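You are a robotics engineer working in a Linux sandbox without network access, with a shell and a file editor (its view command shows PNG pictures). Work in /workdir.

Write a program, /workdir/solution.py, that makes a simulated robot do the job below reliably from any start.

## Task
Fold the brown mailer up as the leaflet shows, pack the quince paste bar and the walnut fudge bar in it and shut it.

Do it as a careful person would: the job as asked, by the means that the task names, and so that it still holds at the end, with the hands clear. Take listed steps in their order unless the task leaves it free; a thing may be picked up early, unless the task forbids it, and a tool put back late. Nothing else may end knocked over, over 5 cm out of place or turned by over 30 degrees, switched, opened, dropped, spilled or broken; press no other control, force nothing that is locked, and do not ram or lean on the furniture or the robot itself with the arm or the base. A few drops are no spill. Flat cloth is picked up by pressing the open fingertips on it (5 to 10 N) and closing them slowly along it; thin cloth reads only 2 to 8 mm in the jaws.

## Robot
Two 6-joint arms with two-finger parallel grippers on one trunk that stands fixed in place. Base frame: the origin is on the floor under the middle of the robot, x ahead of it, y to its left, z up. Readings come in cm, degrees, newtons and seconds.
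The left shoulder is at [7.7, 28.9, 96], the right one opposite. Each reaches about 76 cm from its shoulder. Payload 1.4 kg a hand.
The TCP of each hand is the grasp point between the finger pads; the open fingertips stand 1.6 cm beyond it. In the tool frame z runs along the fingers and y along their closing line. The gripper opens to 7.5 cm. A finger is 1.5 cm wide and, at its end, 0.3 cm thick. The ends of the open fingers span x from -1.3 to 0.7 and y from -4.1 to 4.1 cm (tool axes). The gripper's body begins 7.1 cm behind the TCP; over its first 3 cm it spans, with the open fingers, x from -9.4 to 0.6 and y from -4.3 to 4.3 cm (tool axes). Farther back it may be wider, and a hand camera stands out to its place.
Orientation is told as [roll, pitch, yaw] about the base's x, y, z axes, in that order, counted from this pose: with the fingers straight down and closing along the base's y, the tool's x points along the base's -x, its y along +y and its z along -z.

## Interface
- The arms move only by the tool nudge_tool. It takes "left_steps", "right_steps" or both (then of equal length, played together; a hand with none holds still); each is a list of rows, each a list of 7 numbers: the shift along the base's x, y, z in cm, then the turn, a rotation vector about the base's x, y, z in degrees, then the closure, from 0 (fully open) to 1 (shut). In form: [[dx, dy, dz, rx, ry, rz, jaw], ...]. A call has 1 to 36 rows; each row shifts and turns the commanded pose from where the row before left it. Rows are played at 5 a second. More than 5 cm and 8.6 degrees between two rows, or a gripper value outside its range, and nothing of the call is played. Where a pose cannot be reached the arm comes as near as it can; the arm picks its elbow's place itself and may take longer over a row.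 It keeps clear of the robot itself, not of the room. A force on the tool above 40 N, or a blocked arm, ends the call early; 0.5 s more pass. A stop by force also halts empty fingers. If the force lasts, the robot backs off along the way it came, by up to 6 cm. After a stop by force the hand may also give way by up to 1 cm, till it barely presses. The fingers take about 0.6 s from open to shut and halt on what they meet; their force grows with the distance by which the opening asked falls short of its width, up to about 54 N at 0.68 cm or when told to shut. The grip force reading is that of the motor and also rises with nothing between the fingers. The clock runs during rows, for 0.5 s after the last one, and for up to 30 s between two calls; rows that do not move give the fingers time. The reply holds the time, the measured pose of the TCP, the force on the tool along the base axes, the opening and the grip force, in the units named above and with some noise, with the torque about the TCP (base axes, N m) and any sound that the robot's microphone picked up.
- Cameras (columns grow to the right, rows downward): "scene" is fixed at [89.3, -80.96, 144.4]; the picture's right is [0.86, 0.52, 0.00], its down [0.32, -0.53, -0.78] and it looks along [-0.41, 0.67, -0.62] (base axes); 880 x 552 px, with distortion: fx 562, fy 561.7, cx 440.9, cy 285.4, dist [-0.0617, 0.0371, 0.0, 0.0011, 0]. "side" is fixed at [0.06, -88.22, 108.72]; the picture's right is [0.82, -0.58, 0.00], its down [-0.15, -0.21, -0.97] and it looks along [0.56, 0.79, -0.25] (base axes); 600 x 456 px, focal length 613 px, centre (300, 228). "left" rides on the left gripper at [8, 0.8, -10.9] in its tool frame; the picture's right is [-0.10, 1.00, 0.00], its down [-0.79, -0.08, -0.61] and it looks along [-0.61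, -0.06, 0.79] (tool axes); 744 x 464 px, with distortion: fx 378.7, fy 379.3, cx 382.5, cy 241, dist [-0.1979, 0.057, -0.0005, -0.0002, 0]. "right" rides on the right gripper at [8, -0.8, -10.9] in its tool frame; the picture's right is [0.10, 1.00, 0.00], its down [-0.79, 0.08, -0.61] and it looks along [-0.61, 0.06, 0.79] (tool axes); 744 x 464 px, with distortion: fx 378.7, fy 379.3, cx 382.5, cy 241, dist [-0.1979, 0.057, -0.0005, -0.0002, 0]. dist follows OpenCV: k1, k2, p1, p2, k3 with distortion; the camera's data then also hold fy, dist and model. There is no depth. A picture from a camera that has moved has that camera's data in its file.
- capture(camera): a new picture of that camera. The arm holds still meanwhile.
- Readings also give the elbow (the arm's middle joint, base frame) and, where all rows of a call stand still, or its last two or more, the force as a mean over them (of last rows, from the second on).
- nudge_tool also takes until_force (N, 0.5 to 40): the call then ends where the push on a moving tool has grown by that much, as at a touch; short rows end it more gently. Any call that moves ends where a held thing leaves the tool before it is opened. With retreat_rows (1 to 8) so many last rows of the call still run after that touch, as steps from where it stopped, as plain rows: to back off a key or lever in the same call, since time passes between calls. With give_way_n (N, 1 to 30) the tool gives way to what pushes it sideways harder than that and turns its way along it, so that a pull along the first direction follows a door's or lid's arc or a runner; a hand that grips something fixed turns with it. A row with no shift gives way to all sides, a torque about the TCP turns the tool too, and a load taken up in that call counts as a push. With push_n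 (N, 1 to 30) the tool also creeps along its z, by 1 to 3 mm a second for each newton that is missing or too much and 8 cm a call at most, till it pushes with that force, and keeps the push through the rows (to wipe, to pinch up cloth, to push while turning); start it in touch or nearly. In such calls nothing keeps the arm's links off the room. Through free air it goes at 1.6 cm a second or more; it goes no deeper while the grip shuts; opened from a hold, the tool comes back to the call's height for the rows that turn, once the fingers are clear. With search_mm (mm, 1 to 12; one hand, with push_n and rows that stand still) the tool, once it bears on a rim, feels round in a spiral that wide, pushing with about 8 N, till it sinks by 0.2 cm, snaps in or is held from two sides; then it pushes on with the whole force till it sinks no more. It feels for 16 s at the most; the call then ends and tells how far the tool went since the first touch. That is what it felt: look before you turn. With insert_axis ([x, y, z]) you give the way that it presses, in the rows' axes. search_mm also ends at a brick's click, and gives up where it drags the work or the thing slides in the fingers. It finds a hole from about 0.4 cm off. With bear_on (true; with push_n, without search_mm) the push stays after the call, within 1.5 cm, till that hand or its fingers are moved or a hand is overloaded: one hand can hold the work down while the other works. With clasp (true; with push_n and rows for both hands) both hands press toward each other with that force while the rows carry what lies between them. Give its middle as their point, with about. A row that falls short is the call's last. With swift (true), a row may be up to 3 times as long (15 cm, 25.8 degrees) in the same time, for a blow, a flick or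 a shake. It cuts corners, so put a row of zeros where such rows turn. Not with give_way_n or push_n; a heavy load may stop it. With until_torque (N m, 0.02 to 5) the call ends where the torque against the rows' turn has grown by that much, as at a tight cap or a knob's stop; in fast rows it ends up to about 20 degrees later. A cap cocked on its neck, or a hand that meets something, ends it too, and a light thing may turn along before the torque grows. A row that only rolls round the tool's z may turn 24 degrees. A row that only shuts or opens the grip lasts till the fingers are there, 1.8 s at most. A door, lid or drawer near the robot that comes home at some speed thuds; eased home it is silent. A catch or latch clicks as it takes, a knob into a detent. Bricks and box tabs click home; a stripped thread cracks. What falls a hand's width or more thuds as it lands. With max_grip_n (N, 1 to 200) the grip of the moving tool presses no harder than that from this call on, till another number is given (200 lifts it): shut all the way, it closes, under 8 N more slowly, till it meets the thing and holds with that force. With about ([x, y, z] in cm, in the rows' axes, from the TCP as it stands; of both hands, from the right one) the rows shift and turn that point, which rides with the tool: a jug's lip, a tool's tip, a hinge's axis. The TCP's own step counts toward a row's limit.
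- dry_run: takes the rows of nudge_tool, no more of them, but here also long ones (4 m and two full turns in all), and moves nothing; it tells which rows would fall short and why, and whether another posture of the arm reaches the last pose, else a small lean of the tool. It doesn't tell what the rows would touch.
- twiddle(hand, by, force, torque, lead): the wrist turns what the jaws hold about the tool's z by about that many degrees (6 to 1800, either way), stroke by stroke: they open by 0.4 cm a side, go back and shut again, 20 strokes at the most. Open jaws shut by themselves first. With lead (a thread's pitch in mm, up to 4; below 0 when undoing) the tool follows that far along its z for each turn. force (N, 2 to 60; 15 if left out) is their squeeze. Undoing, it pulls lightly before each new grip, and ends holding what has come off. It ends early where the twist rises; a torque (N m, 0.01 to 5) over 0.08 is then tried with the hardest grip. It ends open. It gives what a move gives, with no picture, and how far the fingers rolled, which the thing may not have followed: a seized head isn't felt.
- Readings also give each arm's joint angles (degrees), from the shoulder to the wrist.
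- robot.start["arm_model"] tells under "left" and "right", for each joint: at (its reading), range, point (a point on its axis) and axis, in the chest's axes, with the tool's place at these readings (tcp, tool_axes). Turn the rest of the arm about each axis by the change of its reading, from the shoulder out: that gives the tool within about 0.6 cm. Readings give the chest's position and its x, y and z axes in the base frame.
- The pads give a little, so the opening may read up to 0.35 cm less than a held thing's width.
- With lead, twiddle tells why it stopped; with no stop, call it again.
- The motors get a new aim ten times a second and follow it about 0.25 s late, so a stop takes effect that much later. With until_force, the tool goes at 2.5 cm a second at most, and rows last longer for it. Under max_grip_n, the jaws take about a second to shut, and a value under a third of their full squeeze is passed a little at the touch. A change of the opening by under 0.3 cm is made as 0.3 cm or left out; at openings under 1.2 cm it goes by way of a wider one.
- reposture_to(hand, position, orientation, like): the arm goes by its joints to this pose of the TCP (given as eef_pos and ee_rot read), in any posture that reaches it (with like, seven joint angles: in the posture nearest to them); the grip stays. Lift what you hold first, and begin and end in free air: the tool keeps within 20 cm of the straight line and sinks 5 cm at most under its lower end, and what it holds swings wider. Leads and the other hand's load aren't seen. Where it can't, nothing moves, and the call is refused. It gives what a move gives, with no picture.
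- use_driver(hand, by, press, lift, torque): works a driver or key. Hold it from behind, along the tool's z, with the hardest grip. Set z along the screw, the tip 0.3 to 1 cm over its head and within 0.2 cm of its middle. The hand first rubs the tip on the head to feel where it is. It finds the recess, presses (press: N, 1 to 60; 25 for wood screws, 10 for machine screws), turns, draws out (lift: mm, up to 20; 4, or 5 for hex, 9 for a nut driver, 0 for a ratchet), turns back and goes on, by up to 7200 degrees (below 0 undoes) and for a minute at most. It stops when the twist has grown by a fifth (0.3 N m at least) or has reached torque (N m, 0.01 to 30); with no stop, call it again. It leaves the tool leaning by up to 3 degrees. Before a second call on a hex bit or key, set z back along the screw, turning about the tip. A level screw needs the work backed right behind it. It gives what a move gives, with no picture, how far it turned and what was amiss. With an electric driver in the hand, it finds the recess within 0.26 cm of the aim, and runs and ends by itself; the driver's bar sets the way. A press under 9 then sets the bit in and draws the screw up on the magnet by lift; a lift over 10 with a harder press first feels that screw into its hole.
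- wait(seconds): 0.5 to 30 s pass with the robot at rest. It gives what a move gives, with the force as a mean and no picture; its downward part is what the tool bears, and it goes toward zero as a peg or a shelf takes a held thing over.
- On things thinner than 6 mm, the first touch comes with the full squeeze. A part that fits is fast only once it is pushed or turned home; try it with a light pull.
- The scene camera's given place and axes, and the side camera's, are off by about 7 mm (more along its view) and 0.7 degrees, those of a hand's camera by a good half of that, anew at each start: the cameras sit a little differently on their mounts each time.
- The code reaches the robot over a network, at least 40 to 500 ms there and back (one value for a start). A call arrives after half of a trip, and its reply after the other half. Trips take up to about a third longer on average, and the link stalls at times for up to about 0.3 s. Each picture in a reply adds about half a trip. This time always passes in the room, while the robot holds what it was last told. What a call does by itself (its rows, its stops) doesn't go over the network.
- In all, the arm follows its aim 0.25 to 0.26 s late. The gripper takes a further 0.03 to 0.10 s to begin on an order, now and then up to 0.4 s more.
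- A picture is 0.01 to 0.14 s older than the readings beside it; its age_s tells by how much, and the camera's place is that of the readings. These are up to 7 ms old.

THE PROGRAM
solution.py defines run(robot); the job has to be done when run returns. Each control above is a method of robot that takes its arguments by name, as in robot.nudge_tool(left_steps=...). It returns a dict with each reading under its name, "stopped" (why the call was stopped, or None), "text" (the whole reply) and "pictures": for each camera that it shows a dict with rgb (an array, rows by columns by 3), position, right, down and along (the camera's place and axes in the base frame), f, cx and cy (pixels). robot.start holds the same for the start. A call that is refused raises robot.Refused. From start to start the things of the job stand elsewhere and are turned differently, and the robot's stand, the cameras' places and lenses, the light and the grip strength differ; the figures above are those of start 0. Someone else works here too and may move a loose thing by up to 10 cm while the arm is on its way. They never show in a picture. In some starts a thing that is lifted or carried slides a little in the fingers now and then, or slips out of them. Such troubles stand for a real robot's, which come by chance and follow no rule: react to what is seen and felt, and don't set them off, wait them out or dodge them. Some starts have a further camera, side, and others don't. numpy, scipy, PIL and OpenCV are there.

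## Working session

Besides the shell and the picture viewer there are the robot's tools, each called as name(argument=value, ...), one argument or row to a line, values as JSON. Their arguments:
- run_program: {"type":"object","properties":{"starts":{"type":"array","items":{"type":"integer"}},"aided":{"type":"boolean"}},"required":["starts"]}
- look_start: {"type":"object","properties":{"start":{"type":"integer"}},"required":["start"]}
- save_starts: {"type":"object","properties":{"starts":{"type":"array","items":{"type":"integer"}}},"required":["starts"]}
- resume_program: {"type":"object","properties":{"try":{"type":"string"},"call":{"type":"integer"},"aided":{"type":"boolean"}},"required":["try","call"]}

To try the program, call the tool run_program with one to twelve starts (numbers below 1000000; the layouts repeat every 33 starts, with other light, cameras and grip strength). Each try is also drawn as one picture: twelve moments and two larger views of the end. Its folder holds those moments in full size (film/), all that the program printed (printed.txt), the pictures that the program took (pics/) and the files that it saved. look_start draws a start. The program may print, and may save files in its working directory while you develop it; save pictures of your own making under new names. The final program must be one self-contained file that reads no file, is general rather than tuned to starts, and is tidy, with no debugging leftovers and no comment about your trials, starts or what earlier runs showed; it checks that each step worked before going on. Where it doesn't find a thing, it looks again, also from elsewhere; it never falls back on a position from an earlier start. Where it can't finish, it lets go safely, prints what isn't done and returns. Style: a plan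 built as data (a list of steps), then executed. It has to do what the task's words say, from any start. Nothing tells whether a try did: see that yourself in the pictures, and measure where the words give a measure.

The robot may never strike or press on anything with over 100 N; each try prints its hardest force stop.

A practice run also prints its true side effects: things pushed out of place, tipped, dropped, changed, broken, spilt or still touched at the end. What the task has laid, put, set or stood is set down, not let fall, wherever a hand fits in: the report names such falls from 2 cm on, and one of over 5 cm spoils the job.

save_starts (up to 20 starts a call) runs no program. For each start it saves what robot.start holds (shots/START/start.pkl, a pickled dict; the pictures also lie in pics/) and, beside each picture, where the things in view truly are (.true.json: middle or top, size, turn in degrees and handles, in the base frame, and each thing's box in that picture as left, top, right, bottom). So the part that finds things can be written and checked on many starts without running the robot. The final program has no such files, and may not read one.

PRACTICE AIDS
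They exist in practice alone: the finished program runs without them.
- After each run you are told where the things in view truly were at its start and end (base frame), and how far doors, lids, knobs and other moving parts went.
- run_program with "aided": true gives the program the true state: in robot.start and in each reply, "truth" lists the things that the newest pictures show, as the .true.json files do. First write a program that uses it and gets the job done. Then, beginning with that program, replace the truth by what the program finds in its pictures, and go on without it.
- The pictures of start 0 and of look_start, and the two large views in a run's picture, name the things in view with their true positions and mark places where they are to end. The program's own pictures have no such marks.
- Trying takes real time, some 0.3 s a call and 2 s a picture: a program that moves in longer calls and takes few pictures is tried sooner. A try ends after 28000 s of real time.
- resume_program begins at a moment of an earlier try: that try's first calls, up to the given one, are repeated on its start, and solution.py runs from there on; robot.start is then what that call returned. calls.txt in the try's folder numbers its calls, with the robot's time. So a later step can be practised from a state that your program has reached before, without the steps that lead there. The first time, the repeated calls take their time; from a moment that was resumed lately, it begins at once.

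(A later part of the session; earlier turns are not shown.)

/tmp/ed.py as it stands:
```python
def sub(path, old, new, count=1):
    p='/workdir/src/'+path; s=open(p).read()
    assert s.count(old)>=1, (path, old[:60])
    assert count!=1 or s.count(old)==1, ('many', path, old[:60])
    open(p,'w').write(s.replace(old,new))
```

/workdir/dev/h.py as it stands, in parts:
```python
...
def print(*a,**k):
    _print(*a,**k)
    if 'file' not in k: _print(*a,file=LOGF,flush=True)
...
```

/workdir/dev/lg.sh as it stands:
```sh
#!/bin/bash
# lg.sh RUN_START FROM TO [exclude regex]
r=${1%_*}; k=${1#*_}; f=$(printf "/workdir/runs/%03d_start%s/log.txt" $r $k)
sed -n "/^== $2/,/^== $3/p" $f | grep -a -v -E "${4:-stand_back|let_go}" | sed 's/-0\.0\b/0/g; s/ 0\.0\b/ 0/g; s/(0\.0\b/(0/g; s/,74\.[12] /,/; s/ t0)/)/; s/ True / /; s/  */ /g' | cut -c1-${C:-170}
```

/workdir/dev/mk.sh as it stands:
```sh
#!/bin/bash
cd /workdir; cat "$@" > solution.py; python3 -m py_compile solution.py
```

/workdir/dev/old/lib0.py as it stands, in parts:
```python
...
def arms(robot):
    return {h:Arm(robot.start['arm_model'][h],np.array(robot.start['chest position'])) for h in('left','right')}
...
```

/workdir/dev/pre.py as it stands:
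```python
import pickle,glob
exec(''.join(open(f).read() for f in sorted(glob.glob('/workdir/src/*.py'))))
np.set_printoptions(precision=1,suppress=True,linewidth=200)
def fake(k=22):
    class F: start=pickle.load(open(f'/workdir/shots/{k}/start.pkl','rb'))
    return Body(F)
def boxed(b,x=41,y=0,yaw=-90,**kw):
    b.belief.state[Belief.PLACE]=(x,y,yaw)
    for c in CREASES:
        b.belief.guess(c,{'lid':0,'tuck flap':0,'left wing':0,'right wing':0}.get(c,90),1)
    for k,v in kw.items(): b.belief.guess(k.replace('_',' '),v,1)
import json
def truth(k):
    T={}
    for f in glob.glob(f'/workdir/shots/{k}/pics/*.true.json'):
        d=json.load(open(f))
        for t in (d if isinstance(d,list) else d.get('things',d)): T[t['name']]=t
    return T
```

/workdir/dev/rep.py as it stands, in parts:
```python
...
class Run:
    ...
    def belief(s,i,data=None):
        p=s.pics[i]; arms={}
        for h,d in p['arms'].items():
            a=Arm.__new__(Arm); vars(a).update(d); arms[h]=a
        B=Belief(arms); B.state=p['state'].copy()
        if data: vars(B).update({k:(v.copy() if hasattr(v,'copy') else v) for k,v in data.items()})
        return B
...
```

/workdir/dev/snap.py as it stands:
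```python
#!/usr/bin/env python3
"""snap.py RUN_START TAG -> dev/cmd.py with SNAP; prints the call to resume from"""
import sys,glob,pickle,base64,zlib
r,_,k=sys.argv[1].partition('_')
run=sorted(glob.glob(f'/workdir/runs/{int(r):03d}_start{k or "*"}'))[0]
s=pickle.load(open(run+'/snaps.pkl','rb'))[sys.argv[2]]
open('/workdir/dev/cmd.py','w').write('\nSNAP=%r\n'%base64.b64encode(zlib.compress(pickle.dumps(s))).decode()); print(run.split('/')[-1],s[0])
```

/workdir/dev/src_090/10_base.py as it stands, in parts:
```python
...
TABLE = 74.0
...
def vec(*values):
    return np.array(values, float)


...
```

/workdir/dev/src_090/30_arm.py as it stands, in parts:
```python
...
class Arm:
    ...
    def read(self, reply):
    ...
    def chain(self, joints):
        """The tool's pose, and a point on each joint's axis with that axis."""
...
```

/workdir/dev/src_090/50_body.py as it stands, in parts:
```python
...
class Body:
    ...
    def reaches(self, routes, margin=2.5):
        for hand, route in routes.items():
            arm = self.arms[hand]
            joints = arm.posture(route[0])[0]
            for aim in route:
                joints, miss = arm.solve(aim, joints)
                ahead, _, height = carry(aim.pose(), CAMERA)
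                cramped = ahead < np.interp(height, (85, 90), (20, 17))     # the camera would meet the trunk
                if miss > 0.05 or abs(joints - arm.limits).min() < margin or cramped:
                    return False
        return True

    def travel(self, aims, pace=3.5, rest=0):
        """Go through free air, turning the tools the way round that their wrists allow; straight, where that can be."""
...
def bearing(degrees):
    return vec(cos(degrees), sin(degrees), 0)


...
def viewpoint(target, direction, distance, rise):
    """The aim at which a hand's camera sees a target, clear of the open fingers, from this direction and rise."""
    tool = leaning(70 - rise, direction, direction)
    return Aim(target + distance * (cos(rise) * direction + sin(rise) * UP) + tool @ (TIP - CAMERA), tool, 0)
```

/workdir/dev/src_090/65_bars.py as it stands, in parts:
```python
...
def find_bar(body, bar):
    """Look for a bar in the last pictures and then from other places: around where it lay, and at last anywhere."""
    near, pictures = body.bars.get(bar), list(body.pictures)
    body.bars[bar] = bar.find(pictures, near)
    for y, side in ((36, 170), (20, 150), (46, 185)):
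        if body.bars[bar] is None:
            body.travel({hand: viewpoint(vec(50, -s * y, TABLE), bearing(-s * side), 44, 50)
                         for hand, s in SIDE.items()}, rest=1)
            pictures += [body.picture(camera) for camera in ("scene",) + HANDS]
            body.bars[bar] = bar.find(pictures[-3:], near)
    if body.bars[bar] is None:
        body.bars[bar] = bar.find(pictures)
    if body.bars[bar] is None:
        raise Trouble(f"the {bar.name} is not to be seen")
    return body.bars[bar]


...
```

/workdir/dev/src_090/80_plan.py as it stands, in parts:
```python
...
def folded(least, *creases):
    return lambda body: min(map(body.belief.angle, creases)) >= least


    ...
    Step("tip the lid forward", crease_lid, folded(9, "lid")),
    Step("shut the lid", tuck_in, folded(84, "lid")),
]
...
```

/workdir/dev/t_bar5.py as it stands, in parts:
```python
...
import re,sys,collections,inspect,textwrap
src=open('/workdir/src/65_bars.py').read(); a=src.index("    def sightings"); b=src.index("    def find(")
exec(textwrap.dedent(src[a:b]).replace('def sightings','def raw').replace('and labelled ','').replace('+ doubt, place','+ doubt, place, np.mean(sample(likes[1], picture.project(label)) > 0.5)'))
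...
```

View /workdir/view/s.jpg

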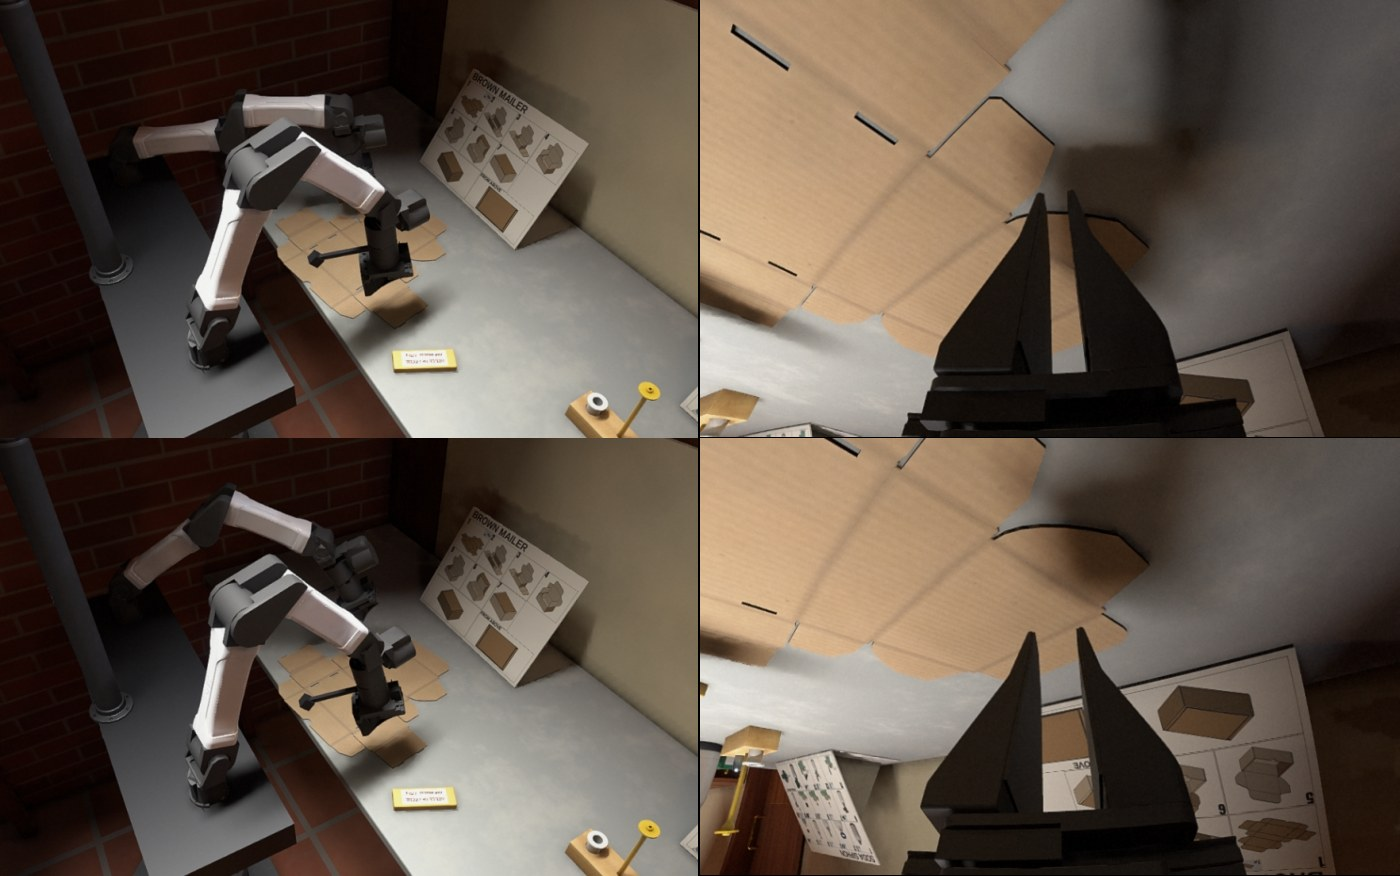

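```bash
cd /workdir; cat > /tmp/a.py <<'E'
exec(open('/workdir/dev/rep.py').read())
R=Run('90_152')
for i in (24,30):
    a=R.belief(i).arms['left']; print(np.round(a.joints),np.round(a.goal),np.round(a.flaws[:6],1))
print(a.limits)
for e in (0,10,20,30,40,50,60):
    j=a.joints.copy(); j[2]=e; t,p,ax=a.chain(j); print(e,np.linalg.norm(p[3]-p[1]).round(2), np.linalg.norm(p[4]-p[1]).round(2))
E
python3 /tmp/a.py; grep -a -c "EXTRA" runs/08[2-4]*/log.txt runs/090*/log.txt | grep -v ":0"; grep -a "EXTRA" runs/08[2-4]*/log.txt runs/090*/log.txt | cut -c1-200
```

```text
[30. 72. 23. 64. 88.  1.] [30. 78. 14. 70. 88.  1.] [0.5 0.4 0.2 3.8 3.  2.6]
[30. 51. 67. 28. 89. -0.] [30. 51. 67. 29. 88. -0.] [0.4 0.4 0.2 3.8 3.  2.6]
[[-148.  -88.    2.  -88.    2. -118.]
 [ 173.  118.  175.   88.  178.  118.]]
0 51.26 59.59
10 51.6 59.83
20 51.55 59.62
30 51.11 58.96
40 50.28 57.85
50 49.07 56.32
60 47.48 54.36
runs/082_start102/log.txt:2
runs/082_start104/log.txt:2
runs/082_start115/log.txt:2
runs/082_start118/log.txt:2
runs/082_start119/log.txt:2
runs/082_start120/log.txt:2
runs/082_start121/log.txt:3
runs/082_start122/log.txt:2
runs/082_start126/log.txt:3
runs/082_start130/log.txt:2
runs/082_start131/log.txt:3
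runs/083_start122/log.txt:5
runs/083_start131/log.txt:3
runs/083_start132/log.txt:2
runs/083_start133/log.txt:2
runs/083_start134/log.txt:3
runs/083_start136/log.txt:2
runs/083_start139/log.txt:3
runs/083_start141/log.txt:4
runs/083_start143/log.txt:2
runs/083_start145/log.txt:3
runs/083_start156/log.txt:2
runs/084_start114/log.txt:2
runs/084_start135/log.txt:2
runs/084_start137/log.txt:2
runs/084_start138/log.txt:2
runs/084_start140/log.txt:2
runs/084_start142/log.txt:2
runs/084_start144/log.txt:2
runs/084_start146/log.txt:2
runs/084_start147/log.txt:2
runs/084_start151/log.txt:2
runs/084_start160/log.txt:2
runs/084_start163/log.txt:2
runs/090_start148/log.txt:3
runs/090_start149/log.txt:3
runs/090_start150/log.txt:2
runs/090_start152/log.txt:3
runs/090_start153/log.txt:2
runs/090_start154/log.txt:2
runs/090_start155/log.txt:2
runs/090_start157/log.txt:2
runs/090_start158/log.txt:2
runs/090_start159/log.txt:2
runs/090_start161/log.txt:2
runs/090_start162/log.txt:2
runs/082_start102/log.txt:  EXTRA 293 nudge_tool {'heard': 'click, click'} None
runs/082_start102/log.txt:  EXTRA 342 nudge_tool {'heard': 'click, click'} None
runs/082_start104/log.txt:  EXTRA 296 nudge_tool {'heard': 'click, click'} None
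runs/082_start104/log.txt:  EXTRA 346 nudge_tool {'heard': 'click, click'} None
runs/082_start115/log.txt:  EXTRA 301 nudge_tool {'heard': 'click, click'} None
runs/082_start115/log.txt:  EXTRA 350 nudge_tool {'heard': 'click, click'} None
runs/082_start118/log.txt:  EXTRA 349 nudge_tool {'heard': 'click, click'} None
runs/082_start118/log.txt:  EXTRA 398 nudge_tool {'heard': 'click, click'} None
runs/082_start119/log.txt:  EXTRA 302 nudge_tool {'heard': 'click, click'} None
runs/082_start119/log.txt:  EXTRA 350 nudge_tool {'heard': 'click, click'} None
runs/082_start120/log.txt:  EXTRA 283 nudge_tool {'heard': 'click, click'} None
runs/082_start120/log.txt:  EXTRA 332 nudge_tool {'heard': 'click, click'} None
runs/082_start121/log.txt:  EXTRA 31 nudge_tool {'stopped in row 6 (left hand)': 'the held thing left the tool; the commanded pose is now the measured one'} stopped in row 6 (left hand): the held thin
runs/082_start121/log.txt:  EXTRA 300 nudge_tool {'heard': 'click, click'} None
runs/082_start121/log.txt:  EXTRA 362 nudge_tool {'heard': 'click, click'} None
runs/082_start122/log.txt:  EXTRA 300 nudge_tool {'heard': 'click, click'} None
runs/082_start122/log.txt:  EXTRA 350 nudge_tool {'heard': 'click, click'} None
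runs/082_start126/log.txt:  EXTRA 322 nudge_tool {'heard': 'click, click'} None
runs/082_start126/log.txt:  EXTRA 371 nudge_tool {'heard': 'click, click'} None
runs/082_start126/log.txt:  EXTRA 524 nudge_tool {'stopped in row 3 (left hand)': 'the held thing left the tool; the commanded pose is now the measured one'} stopped in row 3 (left hand): the held thi
runs/082_start130/log.txt:  EXTRA 294 nudge_tool {'heard': 'click, click'} None
runs/082_start130/log.txt:  EXTRA 344 nudge_tool {'heard': 'click, click'} None
runs/082_start131/log.txt:  EXTRA 301 nudge_tool {'heard': 'click, click'} None
runs/082_start131/log.txt:  EXTRA 350 nudge_tool {'heard': 'click, click'} None
runs/082_start131/log.txt:  EXTRA 390 nudge_tool {'right hand out of reach, approached as far as the arm can': 'row 9 (row 9: the arm is stretched; short by 1.3 cm and 1.0 degrees)'} None
runs/083_start122/log.txt:  EXTRA 315 nudge_tool {'heard': 'click, click'} None
runs/083_start122/log.txt:  EXTRA 365 nudge_tool {'heard': 'click, click'} None
runs/083_start122/log.txt:  EXTRA 502 nudge_tool {'stopped in row 28 (right hand)': 'the arm was blocked; the commanded pose is now the measured one'} stopped in row 28 (right hand): the arm was block
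runs/083_start122/log.txt:  EXTRA 527 nudge_tool {'stopped in row 28 (right hand)': 'the arm was blocked (hand on something outside); the commanded pose is now the measured one'} stopped in row 28 (ri
runs/083_start122/log.txt:  EXTRA 569 nudge_tool {'stopped in row 4 (left hand)': 'the arm was blocked (arm near the other arm); the commanded pose is now the measured one'} stopped in row 4 (left han
runs/083_start131/log.txt:  EXTRA 306 nudge_tool {'heard': 'click, click'} None
runs/083_start131/log.txt:  EXTRA 344 nudge_tool {'stopped in row 5 (left hand)': 'the held thing left the tool; the commanded pose is now the measured one'} stopped in row 5 (left hand): the held thi
runs/083_start131/log.txt:  EXTRA 355 nudge_tool {'heard': 'click, click'} None
runs/083_start132/log.txt:  EXTRA 312 nudge_tool {'heard': 'click, click'} None
runs/083_start132/log.txt:  EXTRA 362 nudge_tool {'heard': 'click, click'} None
runs/083_start133/log.txt:  EXTRA 296 nudge_tool {'heard': 'click, click'} None
runs/083_start133/log.txt:  EXTRA 346 nudge_tool {'heard': 'click, click'} None
runs/083_start134/log.txt:  EXTRA 314 nudge_tool {'heard': 'click, click'} None
runs/083_start134/log.txt:  EXTRA 345 nudge_tool {'stopped in row 7 (left hand)': 'the force on the tool passed its limit at 40 N (the readings are from after the stop); the commanded pose is now the 
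runs/083_start134/log.txt:  EXTRA 377 nudge_tool {'heard': 'click, click'} None
runs/083_start136/log.txt:  EXTRA 306 nudge_tool {'heard': 'click, click'} None
runs/083_start136/log.txt:  EXTRA 356 nudge_tool {'heard': 'click, click'} None
runs/083_start139/log.txt:  EXTRA 319 nudge_tool {'heard': 'click, click'} None
runs/083_start139/log.txt:  EXTRA 368 nudge_tool {'heard': 'click, click'} None
runs/083_start139/log.txt:  EXTRA 410 nudge_tool {'stopped in row 13 (right hand)': 'the held thing left the tool; the commanded pose is now the measured one'} stopped in row 13 (right hand): the held
runs/083_start141/log.txt:  EXTRA 281 nudge_tool {'stopped in row 8 (right hand)': 'the force on the tool passed its limit at 40 N (the readings are from after the stop); the commanded pose is now the
runs/083_start141/log.txt:  EXTRA 326 nudge_tool {'heard': 'click, click'} None
runs/083_start141/log.txt:  EXTRA 390 nudge_tool {'heard': 'click, click'} None
runs/083_start141/log.txt:  EXTRA 543 nudge_tool {'stopped in row 4 (right hand)': 'the held thing left the tool; the commanded pose is now the measured one'} stopped in row 4 (right hand): the held t
runs/083_start143/log.txt:  EXTRA 304 nudge_tool {'heard': 'click, click'} None
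runs/083_start143/log.txt:  EXTRA 353 nudge_tool {'heard': 'click, click'} None
runs/083_start145/log.txt:  EXTRA 311 nudge_tool {'heard': 'click, click'} None
runs/083_start145/log.txt:  EXTRA 360 nudge_tool {'heard': 'click, click'} None
runs/083_start145/log.txt:  EXTRA 380 nudge_tool {'stopped in row 6 (left hand)': 'the held thing left the tool; the commanded pose is now the measured one'} stopped in row 6 (left hand): the held thi
runs/083_start156/log.txt:  EXTRA 337 nudge_tool {'heard': 'click, click'} None
runs/083_start156/log.txt:  EXTRA 386 nudge_tool {'heard': 'click, click'} None
runs/084_start114/log.txt:  EXTRA 356 nudge_tool {'heard': 'click, click'} None
runs/084_start114/log.txt:  EXTRA 407 nudge_tool {'heard': 'click, click'} None
runs/084_start135/log.txt:  EXTRA 313 nudge_tool {'heard': 'click, click'} None
runs/084_start135/log.txt:  EXTRA 363 nudge_tool {'heard': 'click, click'} None
runs/084_start137/log.txt:  EXTRA 283 nudge_tool {'heard': 'click, click'} None
runs/084_start137/log.txt:  EXTRA 334 nudge_tool {'heard': 'click, click'} None
runs/084_start138/log.txt:  EXTRA 310 nudge_tool {'heard': 'click, click'} None
runs/084_start138/log.txt:  EXTRA 361 nudge_tool {'heard': 'click, click'} None
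runs/084_start140/log.txt:  EXTRA 288 nudge_tool {'heard': 'click, click'} None
runs/084_start140/log.txt:  EXTRA 338 nudge_tool {'heard': 'click, click'} None
runs/084_start142/log.txt:  EXTRA 327 nudge_tool {'heard': 'click, click'} None
runs/084_start142/log.txt:  EXTRA 384 nudge_tool {'heard': 'click, click'} None
runs/084_start144/log.txt:  EXTRA 360 nudge_tool {'heard': 'click, click'} None
runs/084_start144/log.txt:  EXTRA 411 nudge_tool {'heard': 'click, click'} None
runs/084_start146/log.txt:  EXTRA 330 nudge_tool {'heard': 'click, click'} None
runs/084_start146/log.txt:  EXTRA 382 nudge_tool {'heard': 'click, click'} None
runs/084_start147/log.txt:  EXTRA 340 nudge_tool {'heard': 'click, click'} None
runs/084_start147/log.txt:  EXTRA 390 nudge_tool {'heard': 'click, click'} None
runs/084_start151/log.txt:  EXTRA 376 nudge_tool {'heard': 'click, click'} None
runs/084_start151/log.txt:  EXTRA 426 nudge_tool {'heard': 'click, click'} None
runs/084_start160/log.txt:  EXTRA 312 nudge_tool {'heard': 'click, click'} None
runs/084_start160/log.txt:  EXTRA 363 nudge_tool {'heard': 'click, click'} None
runs/084_start163/log.txt:  EXTRA 294 nudge_tool {'heard': 'click, click'} None
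runs/084_start163/log.txt:  EXTRA 345 nudge_tool {'heard': 'click, click'} None
runs/090_start148/log.txt:  EXTRA 302 nudge_tool {'heard': 'click, click'} None
runs/090_start148/log.txt:  EXTRA 352 nudge_tool {'heard': 'click, click'} None
runs/090_start148/log.txt:  EXTRA 401 nudge_tool {'stopped in row 6 (right hand)': 'the held thing left the tool; the commanded pose is now the measured one'} stopped in row 6 (right hand): the held t
runs/090_start149/log.txt:  EXTRA 312 nudge_tool {'heard': 'click, click'} None
runs/090_start149/log.txt:  EXTRA 363 nudge_tool {'heard': 'click, click'} None
runs/090_start149/log.txt:  EXTRA 382 nudge_tool {'stopped in row 7 (left hand)': 'the held thing left the tool; the commanded pose is now the measured one'} stopped in row 7 (left hand): the held thi
runs/090_start150/log.txt:  EXTRA 403 nudge_tool {'heard': 'click, click'} None
runs/090_start150/log.txt:  EXTRA 454 nudge_tool {'heard': 'click, click'} None
runs/090_start152/log.txt:  EXTRA 48 nudge_tool {'stopped in row 8 (left hand)': 'the force on the tool passed its limit at 40 N (the readings are from after the stop); the commanded pose is now the m
runs/090_start152/log.txt:  EXTRA 323 nudge_tool {'heard': 'click, click'} None
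runs/090_start152/log.txt:  EXTRA 373 nudge_tool {'heard': 'click, click'} None
runs/090_start153/log.txt:  EXTRA 283 nudge_tool {'heard': 'click, click'} None
runs/090_start153/log.txt:  EXTRA 333 nudge_tool {'heard': 'click, click'} None
runs/090_start154/log.txt:  EXTRA 292 nudge_tool {'heard': 'click, click'} None
runs/090_start154/log.txt:  EXTRA 341 nudge_tool {'heard': 'click, click'} None
runs/090_start155/log.txt:  EXTRA 302 nudge_tool {'heard': 'click, click'} None
runs/090_start155/log.txt:  EXTRA 352 nudge_tool {'heard': 'click, click'} None
runs/090_start157/log.txt:  EXTRA 294 nudge_tool {'heard': 'click, click'} None
runs/090_start157/log.txt:  EXTRA 345 nudge_tool {'heard': 'click, click'} None
runs/090_start158/log.txt:  EXTRA 284 nudge_tool {'heard': 'click, click'} None
runs/090_start158/log.txt:  EXTRA 334 nudge_tool {'heard': 'click, click'} None
runs/090_start159/log.txt:  EXTRA 326 nudge_tool {'heard': 'click, click'} None
runs/090_start159/log.txt:  EXTRA 376 nudge_tool {'heard': 'click, click'} None
runs/090_start161/log.txt:  EXTRA 295 nudge_tool {'heard': 'click, click'} None
runs/090_start161/log.txt:  EXTRA 345 nudge_tool {'heard': 'click, click'} None
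runs/090_start162/log.txt:  EXTRA 316 nudge_tool {'heard': 'click, click'} None
runs/090_start162/log.txt:  EXTRA 366 nudge_tool {'heard': 'click, click'} None
```

```bash
cd /workdir; C=190 dev/lg.sh 90_148 13.1 14.1 | head -50; C=190 dev/lg.sh 90_149 12.1 13.1 | head -50
```

```text
== 13.1 pack the walnut fudge bar call 386 t906 M(41.5,-0.4,y-88) err(-0.1 -0.2 -0.1) Ltop=90/93 Lin=90/86 Rtop=90/93 Rin=90/86
 bar walnut [82, 83, 84] None err None
 387 find_bar l(-39.6 -6.2 24.6) r(38.3 -8.6 24.4) 
 bar walnut [85, 86, 87] [ 42.5 -41.6 0. ] err [-0.4 -0.2 0. ]
 391 take_bar r(41.1 -6.3 8.7) 
 bar walnut [88] [ 42.8 -41.9 180. ] err [-0.1 -0.5 0. ]
 393 take_bar r(41.5 0 3.8) 
 bar walnut [89] [ 42.9 -41.7 180. ] err [ 0. -0.3 0. ]
 395 take_bar r(41.4 -0.2 0.3) 
 396 take_bar r(41.5 -0.1 0.3)w4.32 g7 
 walnut fudge bar [ 42.7 -41.6 76.1] y0 t1
 397 take_bar r(41.4 -0.4 1.5)e(0 -0.5 -0.6)w4.32 g6 
 walnut fudge bar [ 38.5 -23. 76.5] y92 t10
 398 pack_bar r(22.4 -3.8 1.9)e(0.4 -0.8 -0.6)w4.32 g6 l(-22.5 -10.0 25.7) 
 look#26 400 sl 535/559 err(-0.1 -0.1 0) Ltop=90/93 Lin=90/86 Rtop=90/93 Rin=90/86 | 
 walnut fudge bar [ 41. -21.4 74.8] y92 t0
 EXTRA 401 nudge_tool {'stopped in row 6 (right hand)': 'the held thing left the tool; the commanded pose is now the measured one'} stopped in row 6 (right hand): the held thing left the too
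 401 pack_bar r(16.6 -1.3 8.4) 
pack the walnut fudge bar: the walnut fudge bar is not in the jaws
 look#27 411 slr 900/924 err(-0.2 -0.2 -0.2) Ltop=90/93 Lin=90/86 Rtop=90/93 Rin=90/86 | 
== 13.2 pack the walnut fudge bar call 411 t955 M(41.5,-0.4,y-88) err(-0.2 -0.2 -0.2) Ltop=90/93 Lin=90/86 Rtop=90/93 Rin=90/86
 412 seen_in_box l(-3.3 -4.1 15.5) 
 look#28 417 slr 904/923 err(-0.2 -0.2 -0.1) Ltop=90/93 Lin=90/86 Rtop=90/93 Rin=90/86 | 
 bar walnut [96, 97, 98] [ 40.8 -21.9 90. ] err [-0.2 -0.5 -2. ]
 418 take_bar r(27.3 -1.4 8.8) 
 bar walnut [99] [ 40.5 -21.9 92.2] err [-0.5 -0.5 0.2]
 420 take_bar r(21.2 -1.6 4.0) 
 bar walnut [100] [ 40.5 -21.3 91.6] err [-0.5 0.1 -0.4]
 422 take_bar r(21.0 -1.6 0.5) 
 423 take_bar r(21.1 -1.6 0.3)w4.32 g7 
 walnut fudge bar [ 40.5 -21.5 76.3] y92 t1
 424 take_bar r(21.2 -2.0 1.7)e(-0.1 -0.5 -0.4)w4.32 g6 
 walnut fudge bar [ 38.7 -22.3 76.6] y92 t10
 425 pack_bar r(21.9 -3.6 2.1)e(-0.1 -0.6 -0.4)w4.32 g7 l(-22.6 -9.9 25.8) 
 look#29 427 sl 530/556 err(-0.1 -0.1 0.1) Ltop=90/93 Lin=90/86 Rtop=90/93 Rin=90/86 | 
 walnut fudge bar [39.6 -0.7 82.5] y92 t10
 428 pack_bar r(0.1 -2.1 8.1)e(0.1 -0.6 -0.4)w4.32 g7 
 walnut fudge bar [40.7 -0.6 80.2] y92 t10
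 429 pack_bar r(0.2 -0.9 5.7)w4.32 g7 
 walnut fudge bar [41.1 -0.5 77.3] y92 t10
 430 set_bar_down r(0.2 -0.5 2.8)w4.32 g8 
 431 set_bar_down r(0.2 -0.4 2.7) 
 432 set_bar_down r(0.1 -0.2 11.4) 
 433 pack_bar r(3.1 -2.3 15.5) 
 434 seen_in_box r(3.3 -4.2 15.5) 
 look#30 439 slr 906/923 err(-0.2 -0.2 -0.1) Ltop=90/93 Lin=90/86 Rtop=90/93 Rin=90/86 | 
== 14.1 fold the left wing call 439 t1008 M(41.5,-0.4,y-88) err(-0.2 -0.2 -0.1) Ltop=90/93 Lin=90/86 Rtop=90/93 Rin=90/86
== 12.1 pack the quince paste bar call 374 t728 M(41.0,0.3,y-90) err(0.7 0.2 -0.6) Ltop=90/94 Lin=90/86 Rtop=90/93 Rin=90/86
 bar quince [74, 75, 76] [ 42.5 41.7 179. ] err [ 0.3 -0. -0. ]
 375 take_bar l(-41.4 -5.4 8.8) 
 bar quince [77] [ 42.7 42.4 180. ] err [0.5 0.7 1. ]
 377 take_bar l(-42.0 0.8 4.0) 
 bar quince [78] [ 43.1 42.1 178.9] err [ 0.9 0.4 -0.1]
 379 take_bar l(-41.9 0.7 0.5) 
 quince paste bar [42.2 42.1 75. ] y179 t0
 380 take_bar l(-41.7 0.5 0.2)w4.55 g3 
 quince paste bar [42. 42. 76.4] y179 t1
 381 take_bar l(-41.7 0.2 1.6)e(0.1 -0.3 -0.5)w4.54 g6 
 quince paste bar [41.3 38.6 74.9] y163 t0
 EXTRA 382 nudge_tool {'stopped in row 7 (left hand)': 'the held thing left the tool; the commanded pose is now the measured one'} stopped in row 7 (left hand): the held thing left the tool;
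 382 pack_bar l(-33.6 -0.8 2.2) r(22.2 -10.5 25.9) 
 look#26 384 sr 469/473 err(0.7 0.2 -0.7) Ltop=90/94 Lin=90/86 Rtop=90/93 Rin=90/86 | 
pack the quince paste bar: the quince paste bar is not in the jaws
 look#27 394 slr 680/698 err(0.6 0.2 -0.5) Ltop=90/94 Lin=90/86 Rtop=90/93 Rin=90/86 | 
== 12.2 pack the quince paste bar call 394 t758 M(41.0,0.3,y-90) err(0.6 0.2 -0.5) Ltop=90/94 Lin=90/86 Rtop=90/93 Rin=90/86
 395 seen_in_box l(-3.3 -4.2 15.5) 
 look#28 400 slr 680/693 err(0.6 0.3 -0.4) Ltop=90/94 Lin=90/86 Rtop=90/93 Rin=90/86 | 
 bar quince [85, 86, 87] [ 41.5 38.7 163.5] err [0.2 0.1 0.5]
 401 take_bar l(-39.6 -6.5 8.6) 
 bar quince [88] [ 41.9 39. 162.6] err [ 0.6 0.4 -0.4]
 403 take_bar l(-38.4 0 4.1) 
 bar quince [89] [ 42.2 38.6 162.9] err [ 0.9 0. -0.1]
 405 take_bar l(-38.4 -0.2 0.5) 
 406 take_bar l(-38.3 -0.4 0.2)w4.54 g7 
 quince paste bar [41.2 38.7 76.5] y162 t1
 407 take_bar l(-38.3 -0.6 1.7)e(0.1 -0.5 -0.4)w4.52 g8 
 quince paste bar [37.7 22.6 76.8] y89 t10
 408 pack_bar l(-22.2 -3.8 2.0)e(-0.2 -0.8 -0.5)w4.52 g8 r(22.4 -10.2 25.4) 
 look#29 410 sr 439/453 err(0.7 0.2 -0.6) Ltop=90/94 Lin=90/86 Rtop=90/93 Rin=90/86 | 
 quince paste bar [39.3 0.9 82.6] y89 t10
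 411 pack_bar l(-0.5 -2.0 7.9)e(-0.5 -0.5 -0.6)w4.52 g8 
 quince paste bar [40.3 0.7 80.2] y89 t11
 412 pack_bar l(-0.4 -0.9 5.5)e(-0.4 -0.3 -0.5)w4.52 g8 
 quince paste bar [41. 0.5 75.7] y89 t12
 413 set_bar_down l(-0.1 -0.3 1.0)w4.52 g8 
 quince paste bar [41. 0.5 75.2] y89 t0
 414 set_bar_down l(0 -0.1 1.1) 
 415 set_bar_down l(-0.1 -0.2 9.6) tuck=16
 416 pack_bar l(-3.1 -2.3 13.6) 
 417 seen_in_box l(-3.4 -4.1 15.5) 
 look#30 422 slr 675/686 err(0.6 0.2 0.4) Ltop=90/94 Lin=90/86 Rtop=90/93 Rin=90/86 | 
== 13.1 pack the walnut fudge bar call 422 t801 M(40.7,0.4,y-90) err(0.6 0.2 0.4) Ltop=90/94 Lin=90/86 Rtop=90/93 Rin=90/86
```

```bash
cd /workdir; cat > /tmp/e.py <<'E'
exec(open('/tmp/ed.py').read())
sub('80_plan.py','folded(84, "lid")','folded(78, "lid")')
sub('65_bars.py','''    for y, side in ((36, 170), (20, 150), (46, 185)):
        if body.bars[bar] is None:
            body.travel({hand: viewpoint(vec(50, -s * y, TABLE), bearing(-s * side), 44, 50)
''','''    for side, x in product((150, 215), (50, 39)):
        if body.bars[bar] is None:
            body.travel({hand: viewpoint(vec(x, -s * 30, TABLE), bearing(-s * side), 44, 55)
''')
sub('50_body.py','''                if miss > 0.05 or abs(joints - arm.limits).min() < margin or cramped:
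''','''                stretched = joints[2] < 32
                if miss > 0.05 or abs(joints - arm.limits).min() < margin or cramped or stretched:
''')
E
python3 /tmp/e.py; cat dev/dry.py | head -60; cat dev/go.sh
```

```text
#!/usr/bin/env python3
"""dry.py [starts] : run src on a kinematic fake (python errors, unreachable aims, clearance of travel)"""
import sys,pickle,glob,json,os,io,contextlib,traceback
exec(open('/workdir/dev/pre.py').read())
exec(open('/workdir/dev/fake.py').read())
for k in (sys.argv[1:] or ['22']):
    F=Fake(int(k)); out=io.StringIO()
    try:
        with contextlib.redirect_stdout(out): run(F)
        print(k,F.rows//5,'s',F.looks,'looks',' | '.join(out.getvalue().splitlines())[:int(os.environ.get('W',400))])
    except Exception: print(k,'\n'.join(out.getvalue().splitlines()[-2:])); print(''.join(traceback.format_exc().splitlines(1)[-10:]))
#!/bin/bash
# go.sh [RUN TAG] : build the shadow version of solution.py (dev/x.py is appended)
cd /workdir
if [ -z "$1" ]; then echo > dev/cmd.py; else python3 dev/snap.py $1 $2 || exit; fi
touch dev/x.py; dev/mk.sh src/*.py dev/h.py dev/cmd.py dev/x.py
```

```bash
cd /workdir; cat dev/x.py; time python3 dev/dry.py $(seq 0 16) > /tmp/d1.txt & cd /workdir; python3 dev/dry.py $(seq 17 32) > /tmp/d2.txt; wait; cat /tmp/d1.txt /tmp/d2.txt | cut -c1-260
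```

```text
0 641 s 103 looks The mailer is folded, packed and shut.
1 660 s 105 looks The mailer is folded, packed and shut.
2 668 s 111 looks The mailer is folded, packed and shut.
3 658 s 105 looks The mailer is folded, packed and shut.
4 656 s 105 looks The mailer is folded, packed and shut.
5 643 s 103 looks The mailer is folded, packed and shut.
6 658 s 105 looks The mailer is folded, packed and shut.
7 639 s 103 looks The mailer is folded, packed and shut.
8 643 s 103 looks The mailer is folded, packed and shut.
9 652 s 105 looks The mailer is folded, packed and shut.
10 680 s 108 looks clear the walnut fudge bar out of the way: the walnut fudge bar had to be drawn nearer first | The mailer is folded, packed and shut.
11 656 s 105 looks The mailer is folded, packed and shut.
12 669 s 111 looks The mailer is folded, packed and shut.
13 669 s 111 looks The mailer is folded, packed and shut.
14 655 s 105 looks The mailer is folded, packed and shut.
15 658 s 105 looks The mailer is folded, packed and shut.
16 669 s 111 looks The mailer is folded, packed and shut.
17 658 s 105 looks The mailer is folded, packed and shut.
18 654 s 105 looks The mailer is folded, packed and shut.
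19 660 s 106 looks clear the quince paste bar out of the way: the quince paste bar had to be drawn nearer first | The mailer is folded, packed and shut.
20 656 s 109 looks The mailer is folded, packed and shut.
21 641 s 103 looks The mailer is folded, packed and shut.
22 644 s 103 looks The mailer is folded, packed and shut.
23 658 s 105 looks The mailer is folded, packed and shut.
24 677 s 117 looks The mailer is folded, packed and shut.
25 655 s 105 looks The mailer is folded, packed and shut.
26 640 s 103 looks The mailer is folded, packed and shut.
27 659 s 105 looks The mailer is folded, packed and shut.
28 670 s 111 looks The mailer is folded, packed and shut.
29 659 s 105 looks The mailer is folded, packed and shut.
30 670 s 111 looks The mailer is folded, packed and shut.
31 669 s 108 looks clear the quince paste bar out of the way: the quince paste bar had to be drawn nearer first | The mailer is folded, packed and shut.
32 655 s 105 looks The mailer is folded, packed and shut.
real	1m18.029s
user	1m17.243s
sys	0m0.189s
```

```bash
cd /workdir; dev/go.sh; rm -rf dev/src_091; cp -r src dev/src_091
```

```text
(no output)
```

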